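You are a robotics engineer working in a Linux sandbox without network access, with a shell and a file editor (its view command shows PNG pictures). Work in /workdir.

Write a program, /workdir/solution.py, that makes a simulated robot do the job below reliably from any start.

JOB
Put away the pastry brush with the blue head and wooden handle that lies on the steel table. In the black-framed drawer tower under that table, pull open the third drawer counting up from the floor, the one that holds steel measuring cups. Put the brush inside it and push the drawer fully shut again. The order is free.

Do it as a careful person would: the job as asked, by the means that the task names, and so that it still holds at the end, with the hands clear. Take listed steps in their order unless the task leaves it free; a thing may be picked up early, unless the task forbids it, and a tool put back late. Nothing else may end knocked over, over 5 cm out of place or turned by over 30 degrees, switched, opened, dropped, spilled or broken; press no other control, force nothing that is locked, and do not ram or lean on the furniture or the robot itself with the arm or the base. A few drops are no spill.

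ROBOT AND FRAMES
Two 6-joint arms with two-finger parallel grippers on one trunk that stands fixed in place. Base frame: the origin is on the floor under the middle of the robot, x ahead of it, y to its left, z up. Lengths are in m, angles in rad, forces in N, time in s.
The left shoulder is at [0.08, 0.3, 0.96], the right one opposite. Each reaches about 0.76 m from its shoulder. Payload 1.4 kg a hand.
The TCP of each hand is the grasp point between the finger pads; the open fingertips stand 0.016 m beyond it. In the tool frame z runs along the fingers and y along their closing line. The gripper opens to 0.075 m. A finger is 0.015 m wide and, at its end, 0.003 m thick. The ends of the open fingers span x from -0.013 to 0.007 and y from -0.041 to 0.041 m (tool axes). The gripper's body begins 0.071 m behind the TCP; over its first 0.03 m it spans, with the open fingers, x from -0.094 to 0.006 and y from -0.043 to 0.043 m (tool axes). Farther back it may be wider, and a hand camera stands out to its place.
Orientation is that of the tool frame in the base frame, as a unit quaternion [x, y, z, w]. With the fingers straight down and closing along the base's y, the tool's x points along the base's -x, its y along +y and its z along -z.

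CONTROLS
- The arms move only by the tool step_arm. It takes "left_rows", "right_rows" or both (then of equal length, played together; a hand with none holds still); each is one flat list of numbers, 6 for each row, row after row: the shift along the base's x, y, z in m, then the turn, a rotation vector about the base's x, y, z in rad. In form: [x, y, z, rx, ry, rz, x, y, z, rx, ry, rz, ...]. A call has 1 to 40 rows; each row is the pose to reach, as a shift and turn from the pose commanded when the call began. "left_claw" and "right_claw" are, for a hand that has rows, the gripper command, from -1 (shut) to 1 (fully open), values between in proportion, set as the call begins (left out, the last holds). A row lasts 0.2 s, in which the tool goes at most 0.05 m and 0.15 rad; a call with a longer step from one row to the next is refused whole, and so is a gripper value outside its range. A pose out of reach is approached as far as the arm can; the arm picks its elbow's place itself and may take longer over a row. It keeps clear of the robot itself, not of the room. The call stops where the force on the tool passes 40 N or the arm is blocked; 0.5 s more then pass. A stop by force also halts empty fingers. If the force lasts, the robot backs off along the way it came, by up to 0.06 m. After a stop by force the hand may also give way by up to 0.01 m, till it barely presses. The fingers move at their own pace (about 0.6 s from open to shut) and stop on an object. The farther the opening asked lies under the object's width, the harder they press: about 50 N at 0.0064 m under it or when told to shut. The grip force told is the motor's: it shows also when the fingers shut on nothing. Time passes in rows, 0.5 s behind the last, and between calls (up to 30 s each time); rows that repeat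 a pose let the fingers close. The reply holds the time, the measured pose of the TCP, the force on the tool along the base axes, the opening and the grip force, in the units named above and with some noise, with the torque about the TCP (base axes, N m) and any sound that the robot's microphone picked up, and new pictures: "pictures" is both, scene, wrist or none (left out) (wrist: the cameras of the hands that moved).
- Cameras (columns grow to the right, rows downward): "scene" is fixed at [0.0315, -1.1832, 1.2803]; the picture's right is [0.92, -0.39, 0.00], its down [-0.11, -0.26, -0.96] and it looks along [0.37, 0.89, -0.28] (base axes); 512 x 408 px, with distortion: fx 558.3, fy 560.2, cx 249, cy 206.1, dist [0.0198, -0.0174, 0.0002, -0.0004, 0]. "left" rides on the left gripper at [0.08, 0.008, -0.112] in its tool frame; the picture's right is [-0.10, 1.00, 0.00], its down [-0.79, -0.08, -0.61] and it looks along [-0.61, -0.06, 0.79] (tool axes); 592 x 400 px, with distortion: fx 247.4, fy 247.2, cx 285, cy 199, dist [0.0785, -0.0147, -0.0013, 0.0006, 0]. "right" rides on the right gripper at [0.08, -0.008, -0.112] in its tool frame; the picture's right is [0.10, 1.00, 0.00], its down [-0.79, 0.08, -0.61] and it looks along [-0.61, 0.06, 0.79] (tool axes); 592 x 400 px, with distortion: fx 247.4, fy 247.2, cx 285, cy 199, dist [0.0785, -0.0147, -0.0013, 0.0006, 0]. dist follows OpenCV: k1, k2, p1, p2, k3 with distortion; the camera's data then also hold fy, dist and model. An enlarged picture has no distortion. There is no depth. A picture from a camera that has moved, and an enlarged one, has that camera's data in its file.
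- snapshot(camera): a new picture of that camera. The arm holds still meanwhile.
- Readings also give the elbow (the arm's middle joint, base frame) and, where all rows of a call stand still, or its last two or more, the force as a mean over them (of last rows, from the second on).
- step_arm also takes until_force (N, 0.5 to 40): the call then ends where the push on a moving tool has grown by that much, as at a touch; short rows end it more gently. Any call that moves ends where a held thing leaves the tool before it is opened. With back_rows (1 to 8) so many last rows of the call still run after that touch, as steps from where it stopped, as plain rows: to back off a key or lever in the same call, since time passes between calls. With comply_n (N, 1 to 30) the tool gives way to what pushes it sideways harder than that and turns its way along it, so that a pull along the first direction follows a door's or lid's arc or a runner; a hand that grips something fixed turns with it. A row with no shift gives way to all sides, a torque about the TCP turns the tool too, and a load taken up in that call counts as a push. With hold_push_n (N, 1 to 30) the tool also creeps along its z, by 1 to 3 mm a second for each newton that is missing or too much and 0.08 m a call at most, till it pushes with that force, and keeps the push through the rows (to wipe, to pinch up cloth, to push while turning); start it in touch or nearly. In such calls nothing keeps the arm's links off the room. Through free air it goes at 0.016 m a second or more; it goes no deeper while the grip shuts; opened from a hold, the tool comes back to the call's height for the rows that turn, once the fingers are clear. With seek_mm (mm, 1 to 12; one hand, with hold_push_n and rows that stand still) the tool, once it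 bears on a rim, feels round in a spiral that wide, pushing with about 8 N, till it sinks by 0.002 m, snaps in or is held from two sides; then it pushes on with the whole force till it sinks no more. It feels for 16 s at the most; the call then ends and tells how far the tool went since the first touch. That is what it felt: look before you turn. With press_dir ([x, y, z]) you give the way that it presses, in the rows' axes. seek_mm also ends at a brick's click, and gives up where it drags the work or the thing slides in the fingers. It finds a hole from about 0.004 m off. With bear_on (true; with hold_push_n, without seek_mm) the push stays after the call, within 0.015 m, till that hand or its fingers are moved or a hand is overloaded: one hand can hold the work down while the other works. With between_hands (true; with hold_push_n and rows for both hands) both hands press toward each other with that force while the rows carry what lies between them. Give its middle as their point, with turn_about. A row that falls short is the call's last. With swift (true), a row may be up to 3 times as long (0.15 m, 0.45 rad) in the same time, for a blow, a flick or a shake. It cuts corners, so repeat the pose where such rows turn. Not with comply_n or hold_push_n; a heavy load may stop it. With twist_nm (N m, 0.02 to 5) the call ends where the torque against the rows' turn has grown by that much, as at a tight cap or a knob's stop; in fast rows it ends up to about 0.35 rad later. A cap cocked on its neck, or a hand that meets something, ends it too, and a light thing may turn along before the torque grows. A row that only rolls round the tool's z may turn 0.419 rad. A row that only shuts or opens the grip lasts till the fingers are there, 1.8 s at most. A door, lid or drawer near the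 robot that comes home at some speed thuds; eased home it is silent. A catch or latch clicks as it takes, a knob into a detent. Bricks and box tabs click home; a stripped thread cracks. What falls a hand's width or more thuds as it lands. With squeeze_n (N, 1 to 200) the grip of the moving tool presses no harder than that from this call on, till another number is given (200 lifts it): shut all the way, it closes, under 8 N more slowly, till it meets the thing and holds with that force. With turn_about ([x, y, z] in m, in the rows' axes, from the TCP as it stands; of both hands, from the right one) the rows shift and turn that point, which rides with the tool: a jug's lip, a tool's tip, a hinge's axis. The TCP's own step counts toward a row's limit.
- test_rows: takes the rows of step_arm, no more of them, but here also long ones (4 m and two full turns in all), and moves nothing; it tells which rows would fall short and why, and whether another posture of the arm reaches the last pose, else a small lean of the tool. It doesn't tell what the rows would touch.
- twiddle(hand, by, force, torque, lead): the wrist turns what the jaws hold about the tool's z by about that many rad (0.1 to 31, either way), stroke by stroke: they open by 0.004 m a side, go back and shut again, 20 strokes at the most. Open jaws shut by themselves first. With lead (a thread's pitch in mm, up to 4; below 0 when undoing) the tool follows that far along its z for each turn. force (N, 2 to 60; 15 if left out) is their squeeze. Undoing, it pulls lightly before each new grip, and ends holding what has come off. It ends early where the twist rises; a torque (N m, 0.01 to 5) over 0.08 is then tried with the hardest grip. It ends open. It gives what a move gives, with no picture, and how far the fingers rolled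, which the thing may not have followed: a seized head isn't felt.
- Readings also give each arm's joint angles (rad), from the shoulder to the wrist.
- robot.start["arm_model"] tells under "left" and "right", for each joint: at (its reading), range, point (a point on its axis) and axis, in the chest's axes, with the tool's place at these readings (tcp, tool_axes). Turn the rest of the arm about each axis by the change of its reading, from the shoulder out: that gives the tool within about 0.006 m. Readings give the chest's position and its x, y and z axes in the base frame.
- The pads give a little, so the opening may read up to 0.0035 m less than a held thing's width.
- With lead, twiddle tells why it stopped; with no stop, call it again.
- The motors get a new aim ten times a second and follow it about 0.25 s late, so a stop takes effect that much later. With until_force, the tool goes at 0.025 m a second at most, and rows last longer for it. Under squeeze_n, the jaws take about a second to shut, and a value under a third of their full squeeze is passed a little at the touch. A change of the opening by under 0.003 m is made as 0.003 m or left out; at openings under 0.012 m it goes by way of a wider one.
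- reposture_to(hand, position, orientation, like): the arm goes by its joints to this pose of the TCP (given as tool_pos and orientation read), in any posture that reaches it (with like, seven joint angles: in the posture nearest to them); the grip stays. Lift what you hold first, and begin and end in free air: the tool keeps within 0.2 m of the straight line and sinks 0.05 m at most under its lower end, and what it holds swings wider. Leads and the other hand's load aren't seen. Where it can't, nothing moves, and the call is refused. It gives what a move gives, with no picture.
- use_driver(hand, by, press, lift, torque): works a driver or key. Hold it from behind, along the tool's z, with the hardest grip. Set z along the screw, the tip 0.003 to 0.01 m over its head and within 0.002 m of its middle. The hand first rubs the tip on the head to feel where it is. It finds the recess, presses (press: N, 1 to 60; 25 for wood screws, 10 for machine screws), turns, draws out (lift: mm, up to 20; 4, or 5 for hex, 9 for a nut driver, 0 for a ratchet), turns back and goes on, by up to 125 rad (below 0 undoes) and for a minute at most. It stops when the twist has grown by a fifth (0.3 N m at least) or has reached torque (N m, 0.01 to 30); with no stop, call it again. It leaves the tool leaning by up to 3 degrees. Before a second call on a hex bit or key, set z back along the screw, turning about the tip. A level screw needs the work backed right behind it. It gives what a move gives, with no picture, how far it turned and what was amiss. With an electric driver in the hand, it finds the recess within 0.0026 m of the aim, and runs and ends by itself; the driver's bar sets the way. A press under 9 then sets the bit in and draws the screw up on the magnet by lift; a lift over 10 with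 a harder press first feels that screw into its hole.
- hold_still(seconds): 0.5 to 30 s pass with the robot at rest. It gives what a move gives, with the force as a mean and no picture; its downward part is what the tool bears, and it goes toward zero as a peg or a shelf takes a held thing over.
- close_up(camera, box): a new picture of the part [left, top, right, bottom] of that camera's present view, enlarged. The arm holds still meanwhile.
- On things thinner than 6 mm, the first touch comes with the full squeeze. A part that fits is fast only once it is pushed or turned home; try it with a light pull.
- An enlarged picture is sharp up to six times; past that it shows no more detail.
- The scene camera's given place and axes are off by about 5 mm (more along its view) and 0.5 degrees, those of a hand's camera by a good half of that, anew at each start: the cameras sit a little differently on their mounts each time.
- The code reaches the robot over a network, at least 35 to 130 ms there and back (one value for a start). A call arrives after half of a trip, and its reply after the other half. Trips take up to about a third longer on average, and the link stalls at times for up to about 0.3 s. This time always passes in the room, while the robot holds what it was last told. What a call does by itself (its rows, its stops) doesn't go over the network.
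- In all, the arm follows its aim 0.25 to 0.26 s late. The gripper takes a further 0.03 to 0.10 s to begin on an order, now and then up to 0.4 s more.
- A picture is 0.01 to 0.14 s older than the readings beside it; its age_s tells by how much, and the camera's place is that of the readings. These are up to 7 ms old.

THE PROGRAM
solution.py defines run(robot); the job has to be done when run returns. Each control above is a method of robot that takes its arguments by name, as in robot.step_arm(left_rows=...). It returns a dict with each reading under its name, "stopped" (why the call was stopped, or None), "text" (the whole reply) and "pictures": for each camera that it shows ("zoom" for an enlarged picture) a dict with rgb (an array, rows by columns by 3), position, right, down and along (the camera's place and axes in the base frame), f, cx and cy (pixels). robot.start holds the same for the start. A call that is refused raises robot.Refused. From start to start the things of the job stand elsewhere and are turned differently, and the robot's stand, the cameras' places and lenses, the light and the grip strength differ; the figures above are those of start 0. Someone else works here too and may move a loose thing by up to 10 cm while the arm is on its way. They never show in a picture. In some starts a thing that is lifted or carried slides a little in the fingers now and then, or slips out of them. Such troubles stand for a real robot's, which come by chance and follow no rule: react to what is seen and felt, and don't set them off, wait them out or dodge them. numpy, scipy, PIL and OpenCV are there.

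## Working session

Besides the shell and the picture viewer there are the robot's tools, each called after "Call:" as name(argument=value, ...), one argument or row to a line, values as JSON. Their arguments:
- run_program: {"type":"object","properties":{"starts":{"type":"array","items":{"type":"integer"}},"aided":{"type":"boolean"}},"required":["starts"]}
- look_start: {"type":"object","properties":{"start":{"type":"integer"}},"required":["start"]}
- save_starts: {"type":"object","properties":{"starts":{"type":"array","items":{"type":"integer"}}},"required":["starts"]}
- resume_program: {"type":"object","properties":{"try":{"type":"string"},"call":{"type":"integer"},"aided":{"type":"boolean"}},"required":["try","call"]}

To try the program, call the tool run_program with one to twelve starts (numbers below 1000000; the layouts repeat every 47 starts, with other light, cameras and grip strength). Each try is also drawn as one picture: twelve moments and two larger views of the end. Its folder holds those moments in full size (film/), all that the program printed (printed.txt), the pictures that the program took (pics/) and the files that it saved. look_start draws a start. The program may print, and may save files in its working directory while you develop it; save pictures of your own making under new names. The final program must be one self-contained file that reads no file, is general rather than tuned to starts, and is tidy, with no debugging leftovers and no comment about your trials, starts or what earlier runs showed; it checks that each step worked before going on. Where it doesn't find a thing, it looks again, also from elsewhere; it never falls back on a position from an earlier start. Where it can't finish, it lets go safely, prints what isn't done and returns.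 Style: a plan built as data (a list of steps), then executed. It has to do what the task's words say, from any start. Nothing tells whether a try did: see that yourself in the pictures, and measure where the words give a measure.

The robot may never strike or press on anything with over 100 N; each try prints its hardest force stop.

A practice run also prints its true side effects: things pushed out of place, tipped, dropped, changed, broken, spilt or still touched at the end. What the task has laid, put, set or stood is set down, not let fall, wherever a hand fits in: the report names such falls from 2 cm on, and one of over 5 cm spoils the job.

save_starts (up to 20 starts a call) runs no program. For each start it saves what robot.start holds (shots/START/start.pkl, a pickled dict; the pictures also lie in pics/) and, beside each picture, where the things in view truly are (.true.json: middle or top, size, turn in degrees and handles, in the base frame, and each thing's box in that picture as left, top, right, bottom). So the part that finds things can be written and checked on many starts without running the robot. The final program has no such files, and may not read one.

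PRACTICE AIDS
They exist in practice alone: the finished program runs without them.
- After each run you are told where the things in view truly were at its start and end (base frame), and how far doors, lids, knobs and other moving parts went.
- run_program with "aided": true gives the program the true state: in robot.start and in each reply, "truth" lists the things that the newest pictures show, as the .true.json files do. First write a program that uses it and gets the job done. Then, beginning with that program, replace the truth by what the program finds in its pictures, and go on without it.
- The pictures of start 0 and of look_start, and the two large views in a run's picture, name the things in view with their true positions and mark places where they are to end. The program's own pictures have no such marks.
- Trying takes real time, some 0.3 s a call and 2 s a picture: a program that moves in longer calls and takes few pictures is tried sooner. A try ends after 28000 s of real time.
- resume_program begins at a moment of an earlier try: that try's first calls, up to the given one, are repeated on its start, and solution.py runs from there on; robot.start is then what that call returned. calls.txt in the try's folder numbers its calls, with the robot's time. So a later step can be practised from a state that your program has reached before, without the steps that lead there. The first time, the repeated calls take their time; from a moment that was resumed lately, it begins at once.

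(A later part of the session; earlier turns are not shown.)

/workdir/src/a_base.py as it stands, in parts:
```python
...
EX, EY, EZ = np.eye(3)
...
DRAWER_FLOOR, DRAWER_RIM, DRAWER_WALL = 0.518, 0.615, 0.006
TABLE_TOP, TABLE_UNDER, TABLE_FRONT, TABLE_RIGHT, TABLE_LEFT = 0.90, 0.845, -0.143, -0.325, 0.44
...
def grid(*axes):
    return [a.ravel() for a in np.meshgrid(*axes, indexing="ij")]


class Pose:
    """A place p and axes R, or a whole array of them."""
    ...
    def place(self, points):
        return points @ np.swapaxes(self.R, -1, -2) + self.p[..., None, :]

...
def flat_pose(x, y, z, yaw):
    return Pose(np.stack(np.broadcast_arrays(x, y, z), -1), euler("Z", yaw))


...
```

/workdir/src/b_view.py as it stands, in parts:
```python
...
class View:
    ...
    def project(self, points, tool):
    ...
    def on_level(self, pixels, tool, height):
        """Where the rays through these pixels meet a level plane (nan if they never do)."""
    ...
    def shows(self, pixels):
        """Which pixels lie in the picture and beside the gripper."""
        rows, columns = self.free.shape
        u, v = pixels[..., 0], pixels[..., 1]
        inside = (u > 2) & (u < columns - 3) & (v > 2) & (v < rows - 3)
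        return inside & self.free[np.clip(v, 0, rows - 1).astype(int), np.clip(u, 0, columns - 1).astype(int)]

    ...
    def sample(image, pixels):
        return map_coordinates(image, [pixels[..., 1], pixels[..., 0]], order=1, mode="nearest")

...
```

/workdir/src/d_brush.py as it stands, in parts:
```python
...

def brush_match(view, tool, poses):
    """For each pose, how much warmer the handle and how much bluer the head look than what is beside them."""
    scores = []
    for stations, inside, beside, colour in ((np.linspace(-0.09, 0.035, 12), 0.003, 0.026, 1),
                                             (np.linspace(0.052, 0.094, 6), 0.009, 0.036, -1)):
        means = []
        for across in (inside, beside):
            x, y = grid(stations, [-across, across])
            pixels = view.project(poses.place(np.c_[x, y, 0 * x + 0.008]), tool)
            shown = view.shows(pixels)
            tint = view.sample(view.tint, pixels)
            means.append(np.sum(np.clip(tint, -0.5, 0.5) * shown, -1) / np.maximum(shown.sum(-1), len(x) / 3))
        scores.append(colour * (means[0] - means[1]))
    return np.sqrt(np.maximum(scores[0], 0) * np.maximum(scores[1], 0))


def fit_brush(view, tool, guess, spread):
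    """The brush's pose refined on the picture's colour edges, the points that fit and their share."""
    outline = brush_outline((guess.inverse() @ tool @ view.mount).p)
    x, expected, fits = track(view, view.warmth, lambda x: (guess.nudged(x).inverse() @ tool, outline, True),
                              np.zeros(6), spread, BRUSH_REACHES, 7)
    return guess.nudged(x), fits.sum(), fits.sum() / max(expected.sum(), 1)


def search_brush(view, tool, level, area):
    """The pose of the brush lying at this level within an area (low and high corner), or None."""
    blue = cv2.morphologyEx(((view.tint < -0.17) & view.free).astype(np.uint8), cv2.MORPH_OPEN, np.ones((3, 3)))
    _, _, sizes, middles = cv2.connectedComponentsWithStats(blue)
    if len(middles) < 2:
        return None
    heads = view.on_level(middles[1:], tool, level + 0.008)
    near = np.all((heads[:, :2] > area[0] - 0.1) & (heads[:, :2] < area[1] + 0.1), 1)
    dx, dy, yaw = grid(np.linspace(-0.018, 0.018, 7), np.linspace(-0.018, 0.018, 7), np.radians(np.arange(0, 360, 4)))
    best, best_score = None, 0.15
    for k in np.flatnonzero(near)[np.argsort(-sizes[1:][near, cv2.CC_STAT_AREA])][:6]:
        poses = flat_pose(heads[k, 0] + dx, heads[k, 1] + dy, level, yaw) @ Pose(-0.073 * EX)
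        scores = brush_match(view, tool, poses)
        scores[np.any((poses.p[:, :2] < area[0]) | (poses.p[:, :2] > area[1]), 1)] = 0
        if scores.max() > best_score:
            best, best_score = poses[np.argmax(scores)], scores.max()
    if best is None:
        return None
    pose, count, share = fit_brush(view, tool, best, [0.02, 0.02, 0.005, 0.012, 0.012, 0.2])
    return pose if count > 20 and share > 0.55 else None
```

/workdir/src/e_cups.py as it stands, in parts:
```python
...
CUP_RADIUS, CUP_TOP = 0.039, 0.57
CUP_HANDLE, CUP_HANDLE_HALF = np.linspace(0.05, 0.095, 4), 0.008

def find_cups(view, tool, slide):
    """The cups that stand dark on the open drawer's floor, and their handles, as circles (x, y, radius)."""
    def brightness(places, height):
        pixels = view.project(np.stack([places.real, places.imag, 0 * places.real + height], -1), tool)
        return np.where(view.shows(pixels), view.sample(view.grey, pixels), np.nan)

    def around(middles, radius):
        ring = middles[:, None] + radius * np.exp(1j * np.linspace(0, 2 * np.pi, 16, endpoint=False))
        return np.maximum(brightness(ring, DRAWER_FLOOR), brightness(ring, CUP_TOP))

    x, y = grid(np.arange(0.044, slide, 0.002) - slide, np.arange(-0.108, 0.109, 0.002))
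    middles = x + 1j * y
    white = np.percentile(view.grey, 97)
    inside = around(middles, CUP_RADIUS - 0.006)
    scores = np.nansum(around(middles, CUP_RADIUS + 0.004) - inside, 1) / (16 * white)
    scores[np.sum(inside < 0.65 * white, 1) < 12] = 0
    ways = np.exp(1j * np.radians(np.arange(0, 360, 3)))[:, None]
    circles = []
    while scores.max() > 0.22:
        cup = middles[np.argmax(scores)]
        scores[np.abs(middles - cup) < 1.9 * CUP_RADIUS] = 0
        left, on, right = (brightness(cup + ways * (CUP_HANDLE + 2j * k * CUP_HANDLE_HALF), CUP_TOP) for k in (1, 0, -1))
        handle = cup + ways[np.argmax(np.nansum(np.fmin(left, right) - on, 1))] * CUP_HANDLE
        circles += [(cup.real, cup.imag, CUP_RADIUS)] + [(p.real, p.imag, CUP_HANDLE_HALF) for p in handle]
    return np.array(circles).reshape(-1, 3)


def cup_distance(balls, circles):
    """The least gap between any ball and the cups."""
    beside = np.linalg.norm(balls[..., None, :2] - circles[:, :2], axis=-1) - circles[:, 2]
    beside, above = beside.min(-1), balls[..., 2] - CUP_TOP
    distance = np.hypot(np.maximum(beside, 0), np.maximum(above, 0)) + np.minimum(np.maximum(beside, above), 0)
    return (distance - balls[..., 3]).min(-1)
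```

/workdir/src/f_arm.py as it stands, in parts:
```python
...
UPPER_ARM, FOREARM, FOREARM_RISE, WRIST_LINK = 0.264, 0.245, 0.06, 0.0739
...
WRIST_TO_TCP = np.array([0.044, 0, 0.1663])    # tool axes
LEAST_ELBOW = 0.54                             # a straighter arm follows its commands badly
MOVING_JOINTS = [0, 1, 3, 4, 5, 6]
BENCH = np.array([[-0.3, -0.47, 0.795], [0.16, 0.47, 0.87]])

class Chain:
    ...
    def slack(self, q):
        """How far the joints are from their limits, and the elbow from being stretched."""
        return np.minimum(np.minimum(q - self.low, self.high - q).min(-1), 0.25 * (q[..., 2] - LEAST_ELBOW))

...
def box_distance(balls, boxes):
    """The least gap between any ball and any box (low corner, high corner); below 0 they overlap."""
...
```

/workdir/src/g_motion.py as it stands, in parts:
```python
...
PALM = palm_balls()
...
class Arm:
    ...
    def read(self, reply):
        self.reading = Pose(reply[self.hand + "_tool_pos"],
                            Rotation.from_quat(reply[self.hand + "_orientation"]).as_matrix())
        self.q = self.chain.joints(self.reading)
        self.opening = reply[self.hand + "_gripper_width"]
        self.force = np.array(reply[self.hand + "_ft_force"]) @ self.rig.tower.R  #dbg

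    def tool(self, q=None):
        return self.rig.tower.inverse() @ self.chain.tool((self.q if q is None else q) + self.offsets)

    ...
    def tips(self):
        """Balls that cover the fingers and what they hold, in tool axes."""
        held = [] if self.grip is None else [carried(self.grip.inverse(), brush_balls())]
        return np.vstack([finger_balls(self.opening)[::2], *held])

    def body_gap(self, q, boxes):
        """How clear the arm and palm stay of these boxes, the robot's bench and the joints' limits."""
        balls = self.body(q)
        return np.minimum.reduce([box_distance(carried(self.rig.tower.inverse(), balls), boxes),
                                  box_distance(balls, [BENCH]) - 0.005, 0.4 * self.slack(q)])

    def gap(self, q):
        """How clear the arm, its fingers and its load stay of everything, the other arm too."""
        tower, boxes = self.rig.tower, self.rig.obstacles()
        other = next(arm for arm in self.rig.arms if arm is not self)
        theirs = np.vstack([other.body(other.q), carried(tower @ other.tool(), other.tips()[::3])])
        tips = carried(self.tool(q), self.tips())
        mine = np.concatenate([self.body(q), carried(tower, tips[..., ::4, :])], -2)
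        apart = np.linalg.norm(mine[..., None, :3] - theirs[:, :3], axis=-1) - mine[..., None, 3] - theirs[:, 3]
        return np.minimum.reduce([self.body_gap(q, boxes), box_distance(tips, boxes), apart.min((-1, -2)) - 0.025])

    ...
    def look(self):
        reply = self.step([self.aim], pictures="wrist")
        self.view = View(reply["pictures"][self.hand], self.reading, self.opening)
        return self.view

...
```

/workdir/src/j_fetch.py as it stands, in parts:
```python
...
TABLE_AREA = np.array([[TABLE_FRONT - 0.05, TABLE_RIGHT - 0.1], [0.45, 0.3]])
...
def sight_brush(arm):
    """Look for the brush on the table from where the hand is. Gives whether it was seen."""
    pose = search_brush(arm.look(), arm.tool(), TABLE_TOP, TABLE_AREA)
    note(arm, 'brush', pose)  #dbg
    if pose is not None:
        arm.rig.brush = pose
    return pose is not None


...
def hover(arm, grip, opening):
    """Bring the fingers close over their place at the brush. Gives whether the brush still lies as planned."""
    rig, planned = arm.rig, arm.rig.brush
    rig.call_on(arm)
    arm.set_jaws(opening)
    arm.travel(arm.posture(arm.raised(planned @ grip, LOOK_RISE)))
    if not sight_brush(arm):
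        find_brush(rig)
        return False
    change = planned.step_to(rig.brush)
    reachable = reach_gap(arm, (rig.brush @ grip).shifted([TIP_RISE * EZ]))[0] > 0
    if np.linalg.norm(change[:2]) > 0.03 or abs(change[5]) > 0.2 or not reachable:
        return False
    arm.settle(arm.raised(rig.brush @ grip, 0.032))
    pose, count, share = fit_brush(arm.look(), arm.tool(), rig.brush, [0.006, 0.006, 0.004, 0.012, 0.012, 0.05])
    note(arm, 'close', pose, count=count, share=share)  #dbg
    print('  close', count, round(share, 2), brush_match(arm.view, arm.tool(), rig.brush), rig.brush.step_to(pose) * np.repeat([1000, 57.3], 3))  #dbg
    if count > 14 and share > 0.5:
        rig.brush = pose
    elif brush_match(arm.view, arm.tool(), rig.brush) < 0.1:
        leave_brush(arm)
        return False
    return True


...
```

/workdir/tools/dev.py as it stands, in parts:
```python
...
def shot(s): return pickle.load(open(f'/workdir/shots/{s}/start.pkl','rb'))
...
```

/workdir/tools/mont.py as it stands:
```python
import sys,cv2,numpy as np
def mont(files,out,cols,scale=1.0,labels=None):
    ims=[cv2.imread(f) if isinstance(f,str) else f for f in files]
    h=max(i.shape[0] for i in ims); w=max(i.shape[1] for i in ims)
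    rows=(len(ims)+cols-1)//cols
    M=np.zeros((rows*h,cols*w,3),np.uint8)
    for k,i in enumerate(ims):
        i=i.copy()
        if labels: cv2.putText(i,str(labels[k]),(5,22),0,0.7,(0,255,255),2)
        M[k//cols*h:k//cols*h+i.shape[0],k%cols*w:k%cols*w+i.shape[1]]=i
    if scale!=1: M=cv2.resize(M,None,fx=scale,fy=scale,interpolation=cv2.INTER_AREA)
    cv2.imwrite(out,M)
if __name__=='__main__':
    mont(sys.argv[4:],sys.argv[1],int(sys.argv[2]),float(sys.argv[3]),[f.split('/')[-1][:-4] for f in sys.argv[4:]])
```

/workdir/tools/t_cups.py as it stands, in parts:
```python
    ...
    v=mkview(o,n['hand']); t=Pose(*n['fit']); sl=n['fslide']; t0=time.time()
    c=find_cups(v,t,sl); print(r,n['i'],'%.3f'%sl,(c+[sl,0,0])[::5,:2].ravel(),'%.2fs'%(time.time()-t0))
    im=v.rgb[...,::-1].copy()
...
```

View /workdir/view/a.png

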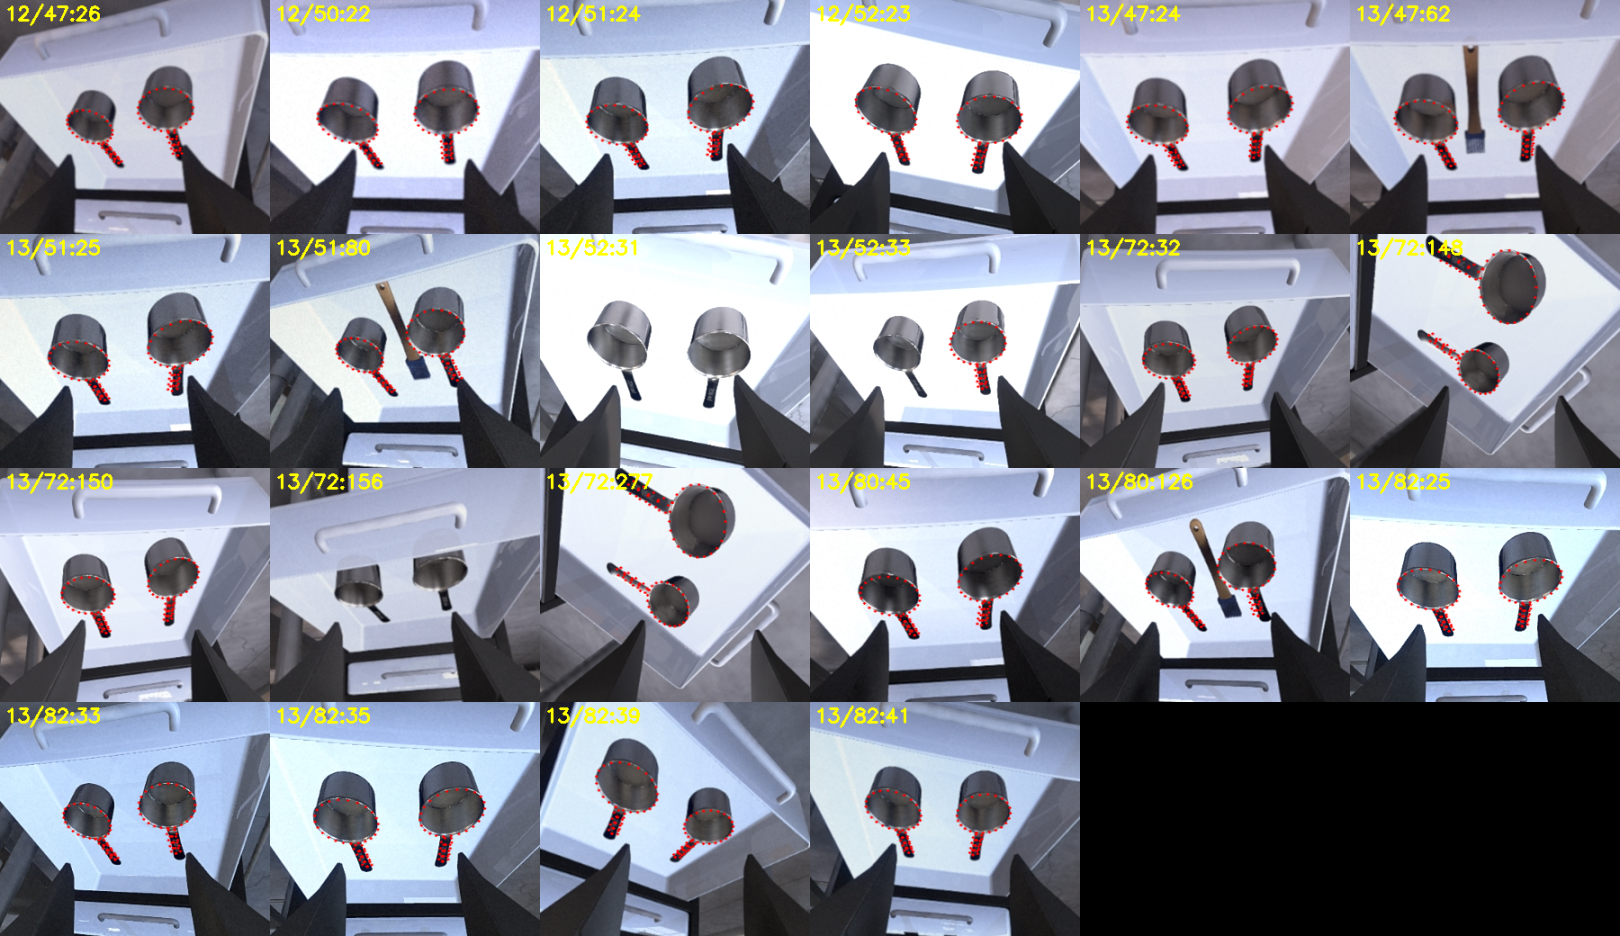

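```bash
cd /workdir; python - <<'E'
p='src/e_cups.py'; s=open(p).read()
a=s.index('def find_cups'); b=s.index('def cup_distance')
s=s[:a]+'''def find_cups(view, tool, slide):
    """The cups that stand dark on the open drawer's floor, and their handles, as circles (x, y, radius)."""
    def brightness(places, height):
        pixels = view.project(np.stack([places.real, places.imag, 0 * places.real + height], -1), tool)
        return np.where(view.shows(pixels), view.sample(view.grey, pixels), np.nan)

    def darkness(radius):
        ring = middles[:, None] + radius * np.exp(1j * np.linspace(0, 2 * np.pi, 16, endpoint=False))
        shade = 1 - np.maximum(brightness(ring, DRAWER_FLOOR), brightness(ring, CUP_TOP)) / white
        return np.clip(shade / 0.25 - 0.2, 0, 1)

    x, y = grid(np.arange(0.044, slide, 0.002) - slide, np.arange(-0.108, 0.109, 0.002))
    middles = x + 1j * y
    white = np.percentile(np.nan_to_num(brightness(middles, DRAWER_FLOOR)), 80) + 1
    scores = np.nansum(darkness(CUP_RADIUS - 0.006) - darkness(CUP_RADIUS + 0.004), 1) / 16
    scores[np.nansum(darkness(CUP_RADIUS / 2), 1) < 10] = 0
    ways = np.exp(1j * np.radians(np.arange(0, 360, 3)))[:, None]
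    cups = []
    while scores.max() > 0.45:
        print(round(scores.max(), 2), end=' ')  #dbg
        cup = np.mean(middles[(scores > scores.max() - 0.03) & (np.abs(middles - middles[np.argmax(scores)]) < 0.01)])
        scores[np.abs(middles - cup) < 1.9 * CUP_RADIUS] = 0
        left, on, right = (brightness(cup + ways * (CUP_HANDLE + 2j * k * CUP_HANDLE_HALF), CUP_TOP) for k in (1, 0, -1))
        handle = cup + ways[np.argmax(np.nansum(np.fmin(left, right) - on, 1))] * CUP_HANDLE
        cups.append([(cup.real, cup.imag, CUP_RADIUS)] + [(p.real, p.imag, CUP_HANDLE_HALF) for p in handle])
    print('rest', round(scores.max(), 2), end=' ')  #dbg
    return cups


'''+s[b:]
open(p,'w').write(s)
p='tools/t_cups.py'; s=open(p).read()
s=s.replace("c=find_cups(v,t,sl);","c=np.array(find_cups(v,t,sl)).reshape(-1,3);"); open(p,'w').write(s)
E
cd tools; python t_cups.py
```

```text
0.94 0.91 rest 0.0 012_start47 26 0.248 [ 0.108  0.053  0.126 -0.079] 0.14s
0.94 0.8 rest 0.0 012_start50 22 0.249 [ 0.104  0.055  0.125 -0.075] 0.14s
0.92 0.91 rest 0.0 012_start51 24 0.249 [ 0.123 -0.077  0.104  0.055] 0.13s
0.92 0.88 rest 0.0 012_start52 23 0.257 [ 0.13  -0.077  0.108  0.055] 0.14s
0.93 0.91 rest 0.0 013_start47 24 0.256 [ 0.102  0.054  0.124 -0.078] 0.14s
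0.93 0.92 rest 0.0 013_start47 62 0.254 [ 0.103  0.055  0.124 -0.078] 0.14s
0.91 0.91 rest 0.0 013_start51 25 0.258 [ 0.123 -0.077  0.105  0.055] 0.15s
0.9 0.81 rest 0.08 013_start51 80 0.264 [ 0.131 -0.077  0.109  0.053] 0.15s
0.86 0.77 rest 0.0 013_start52 31 0.263 [ 0.128 -0.076  0.107  0.055] 0.15s
0.94 0.89 rest 0.0 013_start52 33 0.263 [ 0.108  0.053  0.127 -0.077] 0.14s
0.93 0.8 rest 0.0 013_start72 32 0.270 [ 0.106  0.054  0.128 -0.077] 0.15s
0.96 0.94 rest 0.0 013_start72 148 0.276 [ 0.111  0.045  0.132 -0.085] 0.16s
0.93 0.81 rest 0.0 013_start72 150 0.270 [ 0.106  0.055  0.128 -0.076] 0.15s
rest 0.44 013_start72 156 0.272 [] 0.16s
0.96 0.94 rest 0.0 013_start72 277 0.276 [ 0.111  0.044  0.132 -0.085] 0.17s
0.93 0.85 rest 0.0 013_start80 45 0.260 [ 0.105  0.055  0.124 -0.076] 0.15s
0.89 0.87 rest 0.01 013_start80 126 0.269 [ 0.13  -0.076  0.111  0.053] 0.16s
0.94 0.88 rest 0.0 013_start82 25 0.262 [ 0.123 -0.076  0.105  0.055] 0.15s
0.94 0.93 rest 0.0 013_start82 33 0.268 [ 0.108  0.053  0.127 -0.076] 0.15s
0.94 0.94 rest 0.0 013_start82 35 0.262 [ 0.123 -0.076  0.105  0.055] 0.15s
0.94 0.85 rest 0.0 013_start82 39 0.273 [ 0.134 -0.075  0.112  0.054] 0.16s
0.93 0.93 rest 0.0 013_start82 41 0.268 [ 0.128 -0.075  0.108  0.056] 0.15s
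```

```bash
cd /workdir; sed -i 's/while scores.max() > 0.45:/while scores.max() > 0.55:/; /print(round(scores.max(), 2), end=/d; /print(.rest., round/d' src/e_cups.py; cd tools; python - <<'E'
from dev import *
ims=[shot(s)['pictures']['scene']['rgb'][...,::-1] for s in (0,1,2,3,4,5,6,7,8,9,10,11)]
mont(ims,'/workdir/view/a.png',4,0.8,list(range(12)))
for s in range(12): print(s, shot(s)['pictures']['scene']['position'])
E
```

```text
0 [ 0.032 -1.183  1.28 ]
1 [0.025 0.807 1.095]
2 [-0.153  0.871  1.658]
3 [-0.113 -1.225  1.065]
4 [-0.578  1.564  2.005]
5 [ 0.121 -0.875  1.148]
6 [0.068 0.847 1.142]
7 [-0.235 -1.157  1.925]
8 [-0.043  0.771  1.015]
9 [-0.158  0.768  1.702]
10 [ 0.125 -0.642  1.488]
11 [-0.004 -0.653  1.409]
```

View /workdir/view/a.png

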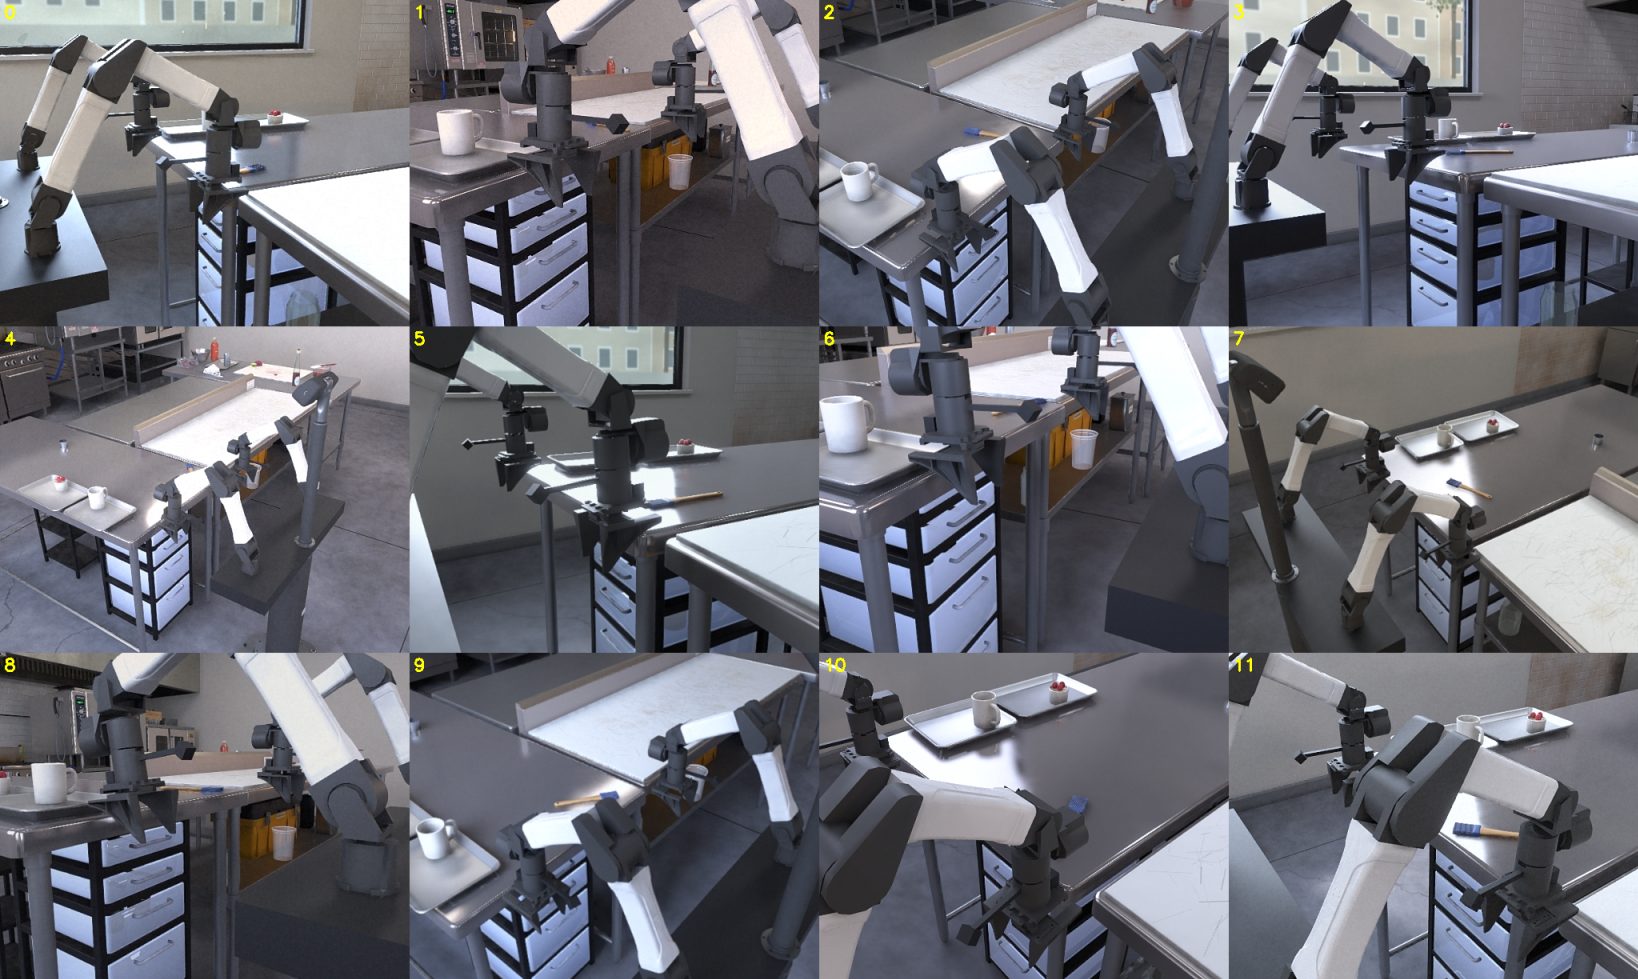

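```bash
cd /workdir/tools; grep -h "grip \|pinch" ../runs/013_start{47,51,80}/printed.txt | cut -c1-200; python notes.py 3 0.9 held,down 013_start47 013_start51 013_start80
```

```text
 pinch right station -0.075 pitch/skew/tilt [60.  0.  0.]
  grip 11 11 [-1.2774  1.6067  0.1775  0.1101 -0.2348 -0.1031] 0.0163 ('true', array([-0.0453, -0.2193,  0.958 ]), 15, 1)
  grip 12 12 [-2.342   1.493   0.675   0.1878 -0.4474 -0.0691] 0.0163 ('true', array([-0.1335, -0.014 ,  0.65  ]), 2, 7)
 pinch right station -0.08 pitch/skew/tilt [38. 18.  0.]
 pinch right station -0.075 pitch/skew/tilt [55.  0.  0.]
  grip 11 11 [-0.8358 -0.6689 -0.3848  0.0663 -0.4994  0.038 ] 0.0165 ('true', array([-0.0761, -0.218 ,  0.957 ]), -29, 1)
  grip 11 11 [-2.8711 -0.8862 -0.0823 -0.0069 -0.636   0.0578] 0.0165 ('true', array([-0.1376, -0.0235,  0.652 ]), 3, 9)
 pinch right station -0.08 pitch/skew/tilt [44.  9.  0.]
 pinch right station -0.075 pitch/skew/tilt [55.  0.  0.]
  grip 11 11 [-0.6535 -3.0389 -0.4707 -0.0148 -0.5807  0.2272] 0.0163 ('true', array([-0.0617, -0.2314,  0.958 ]), -40, 1)
  grip 11 11 [ 1.8195 -2.8209 -1.8226 -0.1292 -0.8717  0.2796] 0.0163 ('true', array([-0.1199, -0.0213,  0.645 ]), 3, 10)
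```

View /workdir/view/a.png

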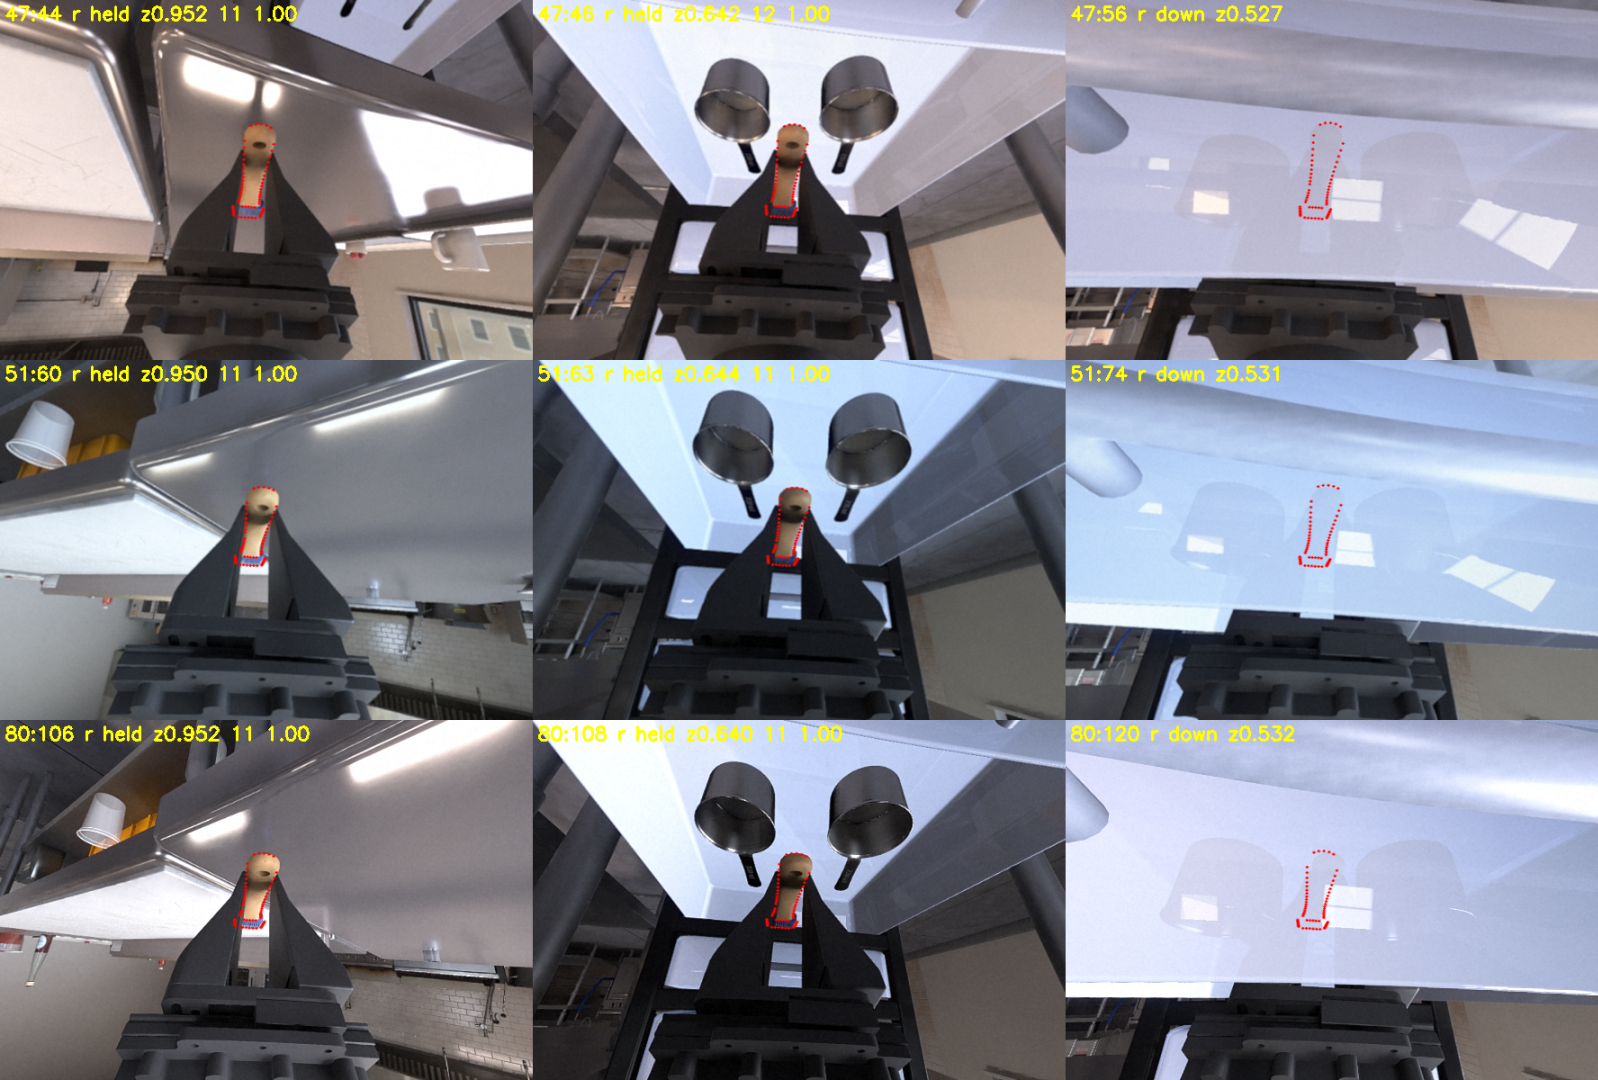

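```bash
cd /workdir; cp -r src old/src_013; python - <<'E'
import re
def sub(p,a,b,cnt=1):
    s=open(p).read(); assert s.count(a)>=1,(p,a); open(p,'w').write(s.replace(a,b,cnt))
def between(p,a,b,new):
    s=open(p).read(); i=s.index(a); j=s.index(b,i) if b else len(s); open(p,'w').write(s[:i]+new+s[j:])

between('src/d_brush.py','def brush_match','def fit_brush','''def brush_match(view, tool, poses):
    """For each pose, how much warmer the handle and how much bluer the head look than what is around them.

    A part that is out of view counts as faintly seen.
    """
    def tint(x, y):
        pixels = view.project(poses.place(np.c_[x, y, 0 * x + 0.008]), tool)
        shown = view.shows(pixels)
        total = np.sum(np.clip(view.sample(view.tint, pixels), -0.5, 0.5) * shown, -1)
        return total / np.maximum(shown.sum(-1), len(x) / 3), shown.mean(-1)

    score = 1
    for stations, half, end, colour in ((np.linspace(-0.096, 0.035, 12), 0.003, -0.112, 1),
                                        (np.linspace(0.052, 0.094, 6), 0.009, 0.115, -1)):
        inside, seen = tint(*grid(stations, [-half, half]))
        around, _ = tint(*np.hstack([grid(stations, [-0.025 - half, 0.025 + half]), grid([end], [-half, 0, half])]))
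        score = score * np.maximum(colour * (inside - around * (seen > 0)) + 0.1 * np.maximum(1 - 3 * seen, 0), 0)
    return np.sqrt(score)


''')
between('src/d_brush.py','def search_brush',None,'''def search_brush(view, tool, level, area, last=None):
    """The pose of the brush lying at this level within an area (low and high corner), or None.

    Each blue patch is tried as its head, and so are the poses near its last one.
    """
    blue = cv2.morphologyEx(((view.tint < -0.17) & view.free).astype(np.uint8), cv2.MORPH_OPEN, np.ones((3, 3)))
    _, _, sizes, middles = cv2.connectedComponentsWithStats(blue)
    patches = view.on_level(np.nan_to_num(middles), tool, level + 0.008)[:, :2]
    heads = [patches[k] for k in np.argsort(-sizes[:, cv2.CC_STAT_AREA])
             if k and np.all((patches[k] > area[0] - 0.1) & (patches[k] < area[1] + 0.1))]
    dx, dy, yaw = grid(np.linspace(-0.018, 0.018, 7), np.linspace(-0.018, 0.018, 7), np.radians(np.arange(0, 360, 4)))
    groups = [flat_pose(x + dx, y + dy, level, yaw) @ Pose(-0.073 * EX) for x, y in heads[:6]]
    if last is not None:
        near = np.linspace(-0.03, 0.03, 13)
        groups.append(flat_pose(*last.p[:2], level, last.yaw) @ flat_pose(*grid(near, near, [0], 8 * near)))
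    guesses = []
    for poses in groups:
        scores = brush_match(view, tool, poses) * np.all((poses.p[:, :2] > area[0]) & (poses.p[:, :2] < area[1]), 1)
        guesses.append((scores.max(), poses[np.argmax(scores)]))
    for score, guess in sorted(guesses, key=lambda guess: -guess[0]):
        if score > 0.15:
            pose, count, share = fit_brush(view, tool, guess, [0.02, 0.02, 0.005, 0.012, 0.012, 0.2])
            if share > 0.55 and count * share > 13:
                return pose
    return None
''')
sub('src/j_fetch.py','search_brush(arm.look(), arm.tool(), TABLE_TOP, TABLE_AREA)','search_brush(arm.look(), arm.tool(), TABLE_TOP, TABLE_AREA, arm.rig.brush)')
sub('src/j_fetch.py','rig.brush) < 0.1:','rig.brush) < 0.05:')

# reach
sub('src/f_arm.py','LEAST_ELBOW = 0.54                             # a straighter arm follows its commands badly\n','')
sub('src/f_arm.py','''        """How far the joints are from their limits, and the elbow from being stretched."""
        return np.minimum(np.minimum(q - self.low, self.high - q).min(-1), 0.25 * (q[..., 2] - LEAST_ELBOW))''',
'''        """How far the joints are from their limits, and the arm from being stretched."""
        bend = np.maximum(q[..., 2] - np.arctan2(FOREARM_RISE, FOREARM), 0)
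        return np.minimum(np.minimum(q - self.low, self.high - q).min(-1), 0.16 * bend ** 2 - 0.003)''')
sub('src/f_arm.py','BENCH = np.array([[-0.3, -0.47, 0.795], [0.16, 0.47, 0.87]])',
'''TRUNK = np.array([[[-0.3, -0.47, 0.795], [0.16, 0.47, 0.87]],     # the robot's bench and its mast
                  [[-0.3, -0.07, 0.0], [0.08, 0.07, 2.0]]])
BEHIND = np.array([[[-1.0, -1.0, 0.0], [0.11, 1.0, 2.0]]])         # where no hand has to go''')
sub('src/g_motion.py',"the robot's bench and","the robot's trunk and")
sub('src/g_motion.py','box_distance(balls, [BENCH]) - 0.005','box_distance(balls, TRUNK) - 0.005')
sub('src/g_motion.py','''        return np.minimum.reduce([self.body_gap(q, boxes), box_distance(tips, boxes), apart.min((-1, -2)) - 0.025])''',
'''        hand = mine[..., -len(PALM) - len(tips[..., ::4, 0].T) - 2:, :]
        return np.minimum.reduce([self.body_gap(q, boxes), box_distance(tips, boxes), apart.min((-1, -2)) - 0.025,
                                  box_distance(hand, np.vstack([TRUNK, BEHIND]))])''')
E
grep -n "def gap" -A14 src/g_motion.py
```

```text
73:    def gap(self, q):
74-        """How clear the arm, its fingers and its load stay of everything, the other arm too."""
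75-        tower, boxes = self.rig.tower, self.rig.obstacles()
76-        other = next(arm for arm in self.rig.arms if arm is not self)
77-        theirs = np.vstack([other.body(other.q), carried(tower @ other.tool(), other.tips()[::3])])
78-        tips = carried(self.tool(q), self.tips())
79-        mine = np.concatenate([self.body(q), carried(tower, tips[..., ::4, :])], -2)
80-        apart = np.linalg.norm(mine[..., None, :3] - theirs[:, :3], axis=-1) - mine[..., None, 3] - theirs[:, 3]
81-        hand = mine[..., -len(PALM) - len(tips[..., ::4, 0].T) - 2:, :]
82-        return np.minimum.reduce([self.body_gap(q, boxes), box_distance(tips, boxes), apart.min((-1, -2)) - 0.025,
83-                                  box_distance(hand, np.vstack([TRUNK, BEHIND]))])
84-
85-    def route(self, goal):
86-        """Postures to pass on a free way to the goal, or None. Only near its ends may it be narrow."""
87-        ends = np.array([self.q, goal])
```

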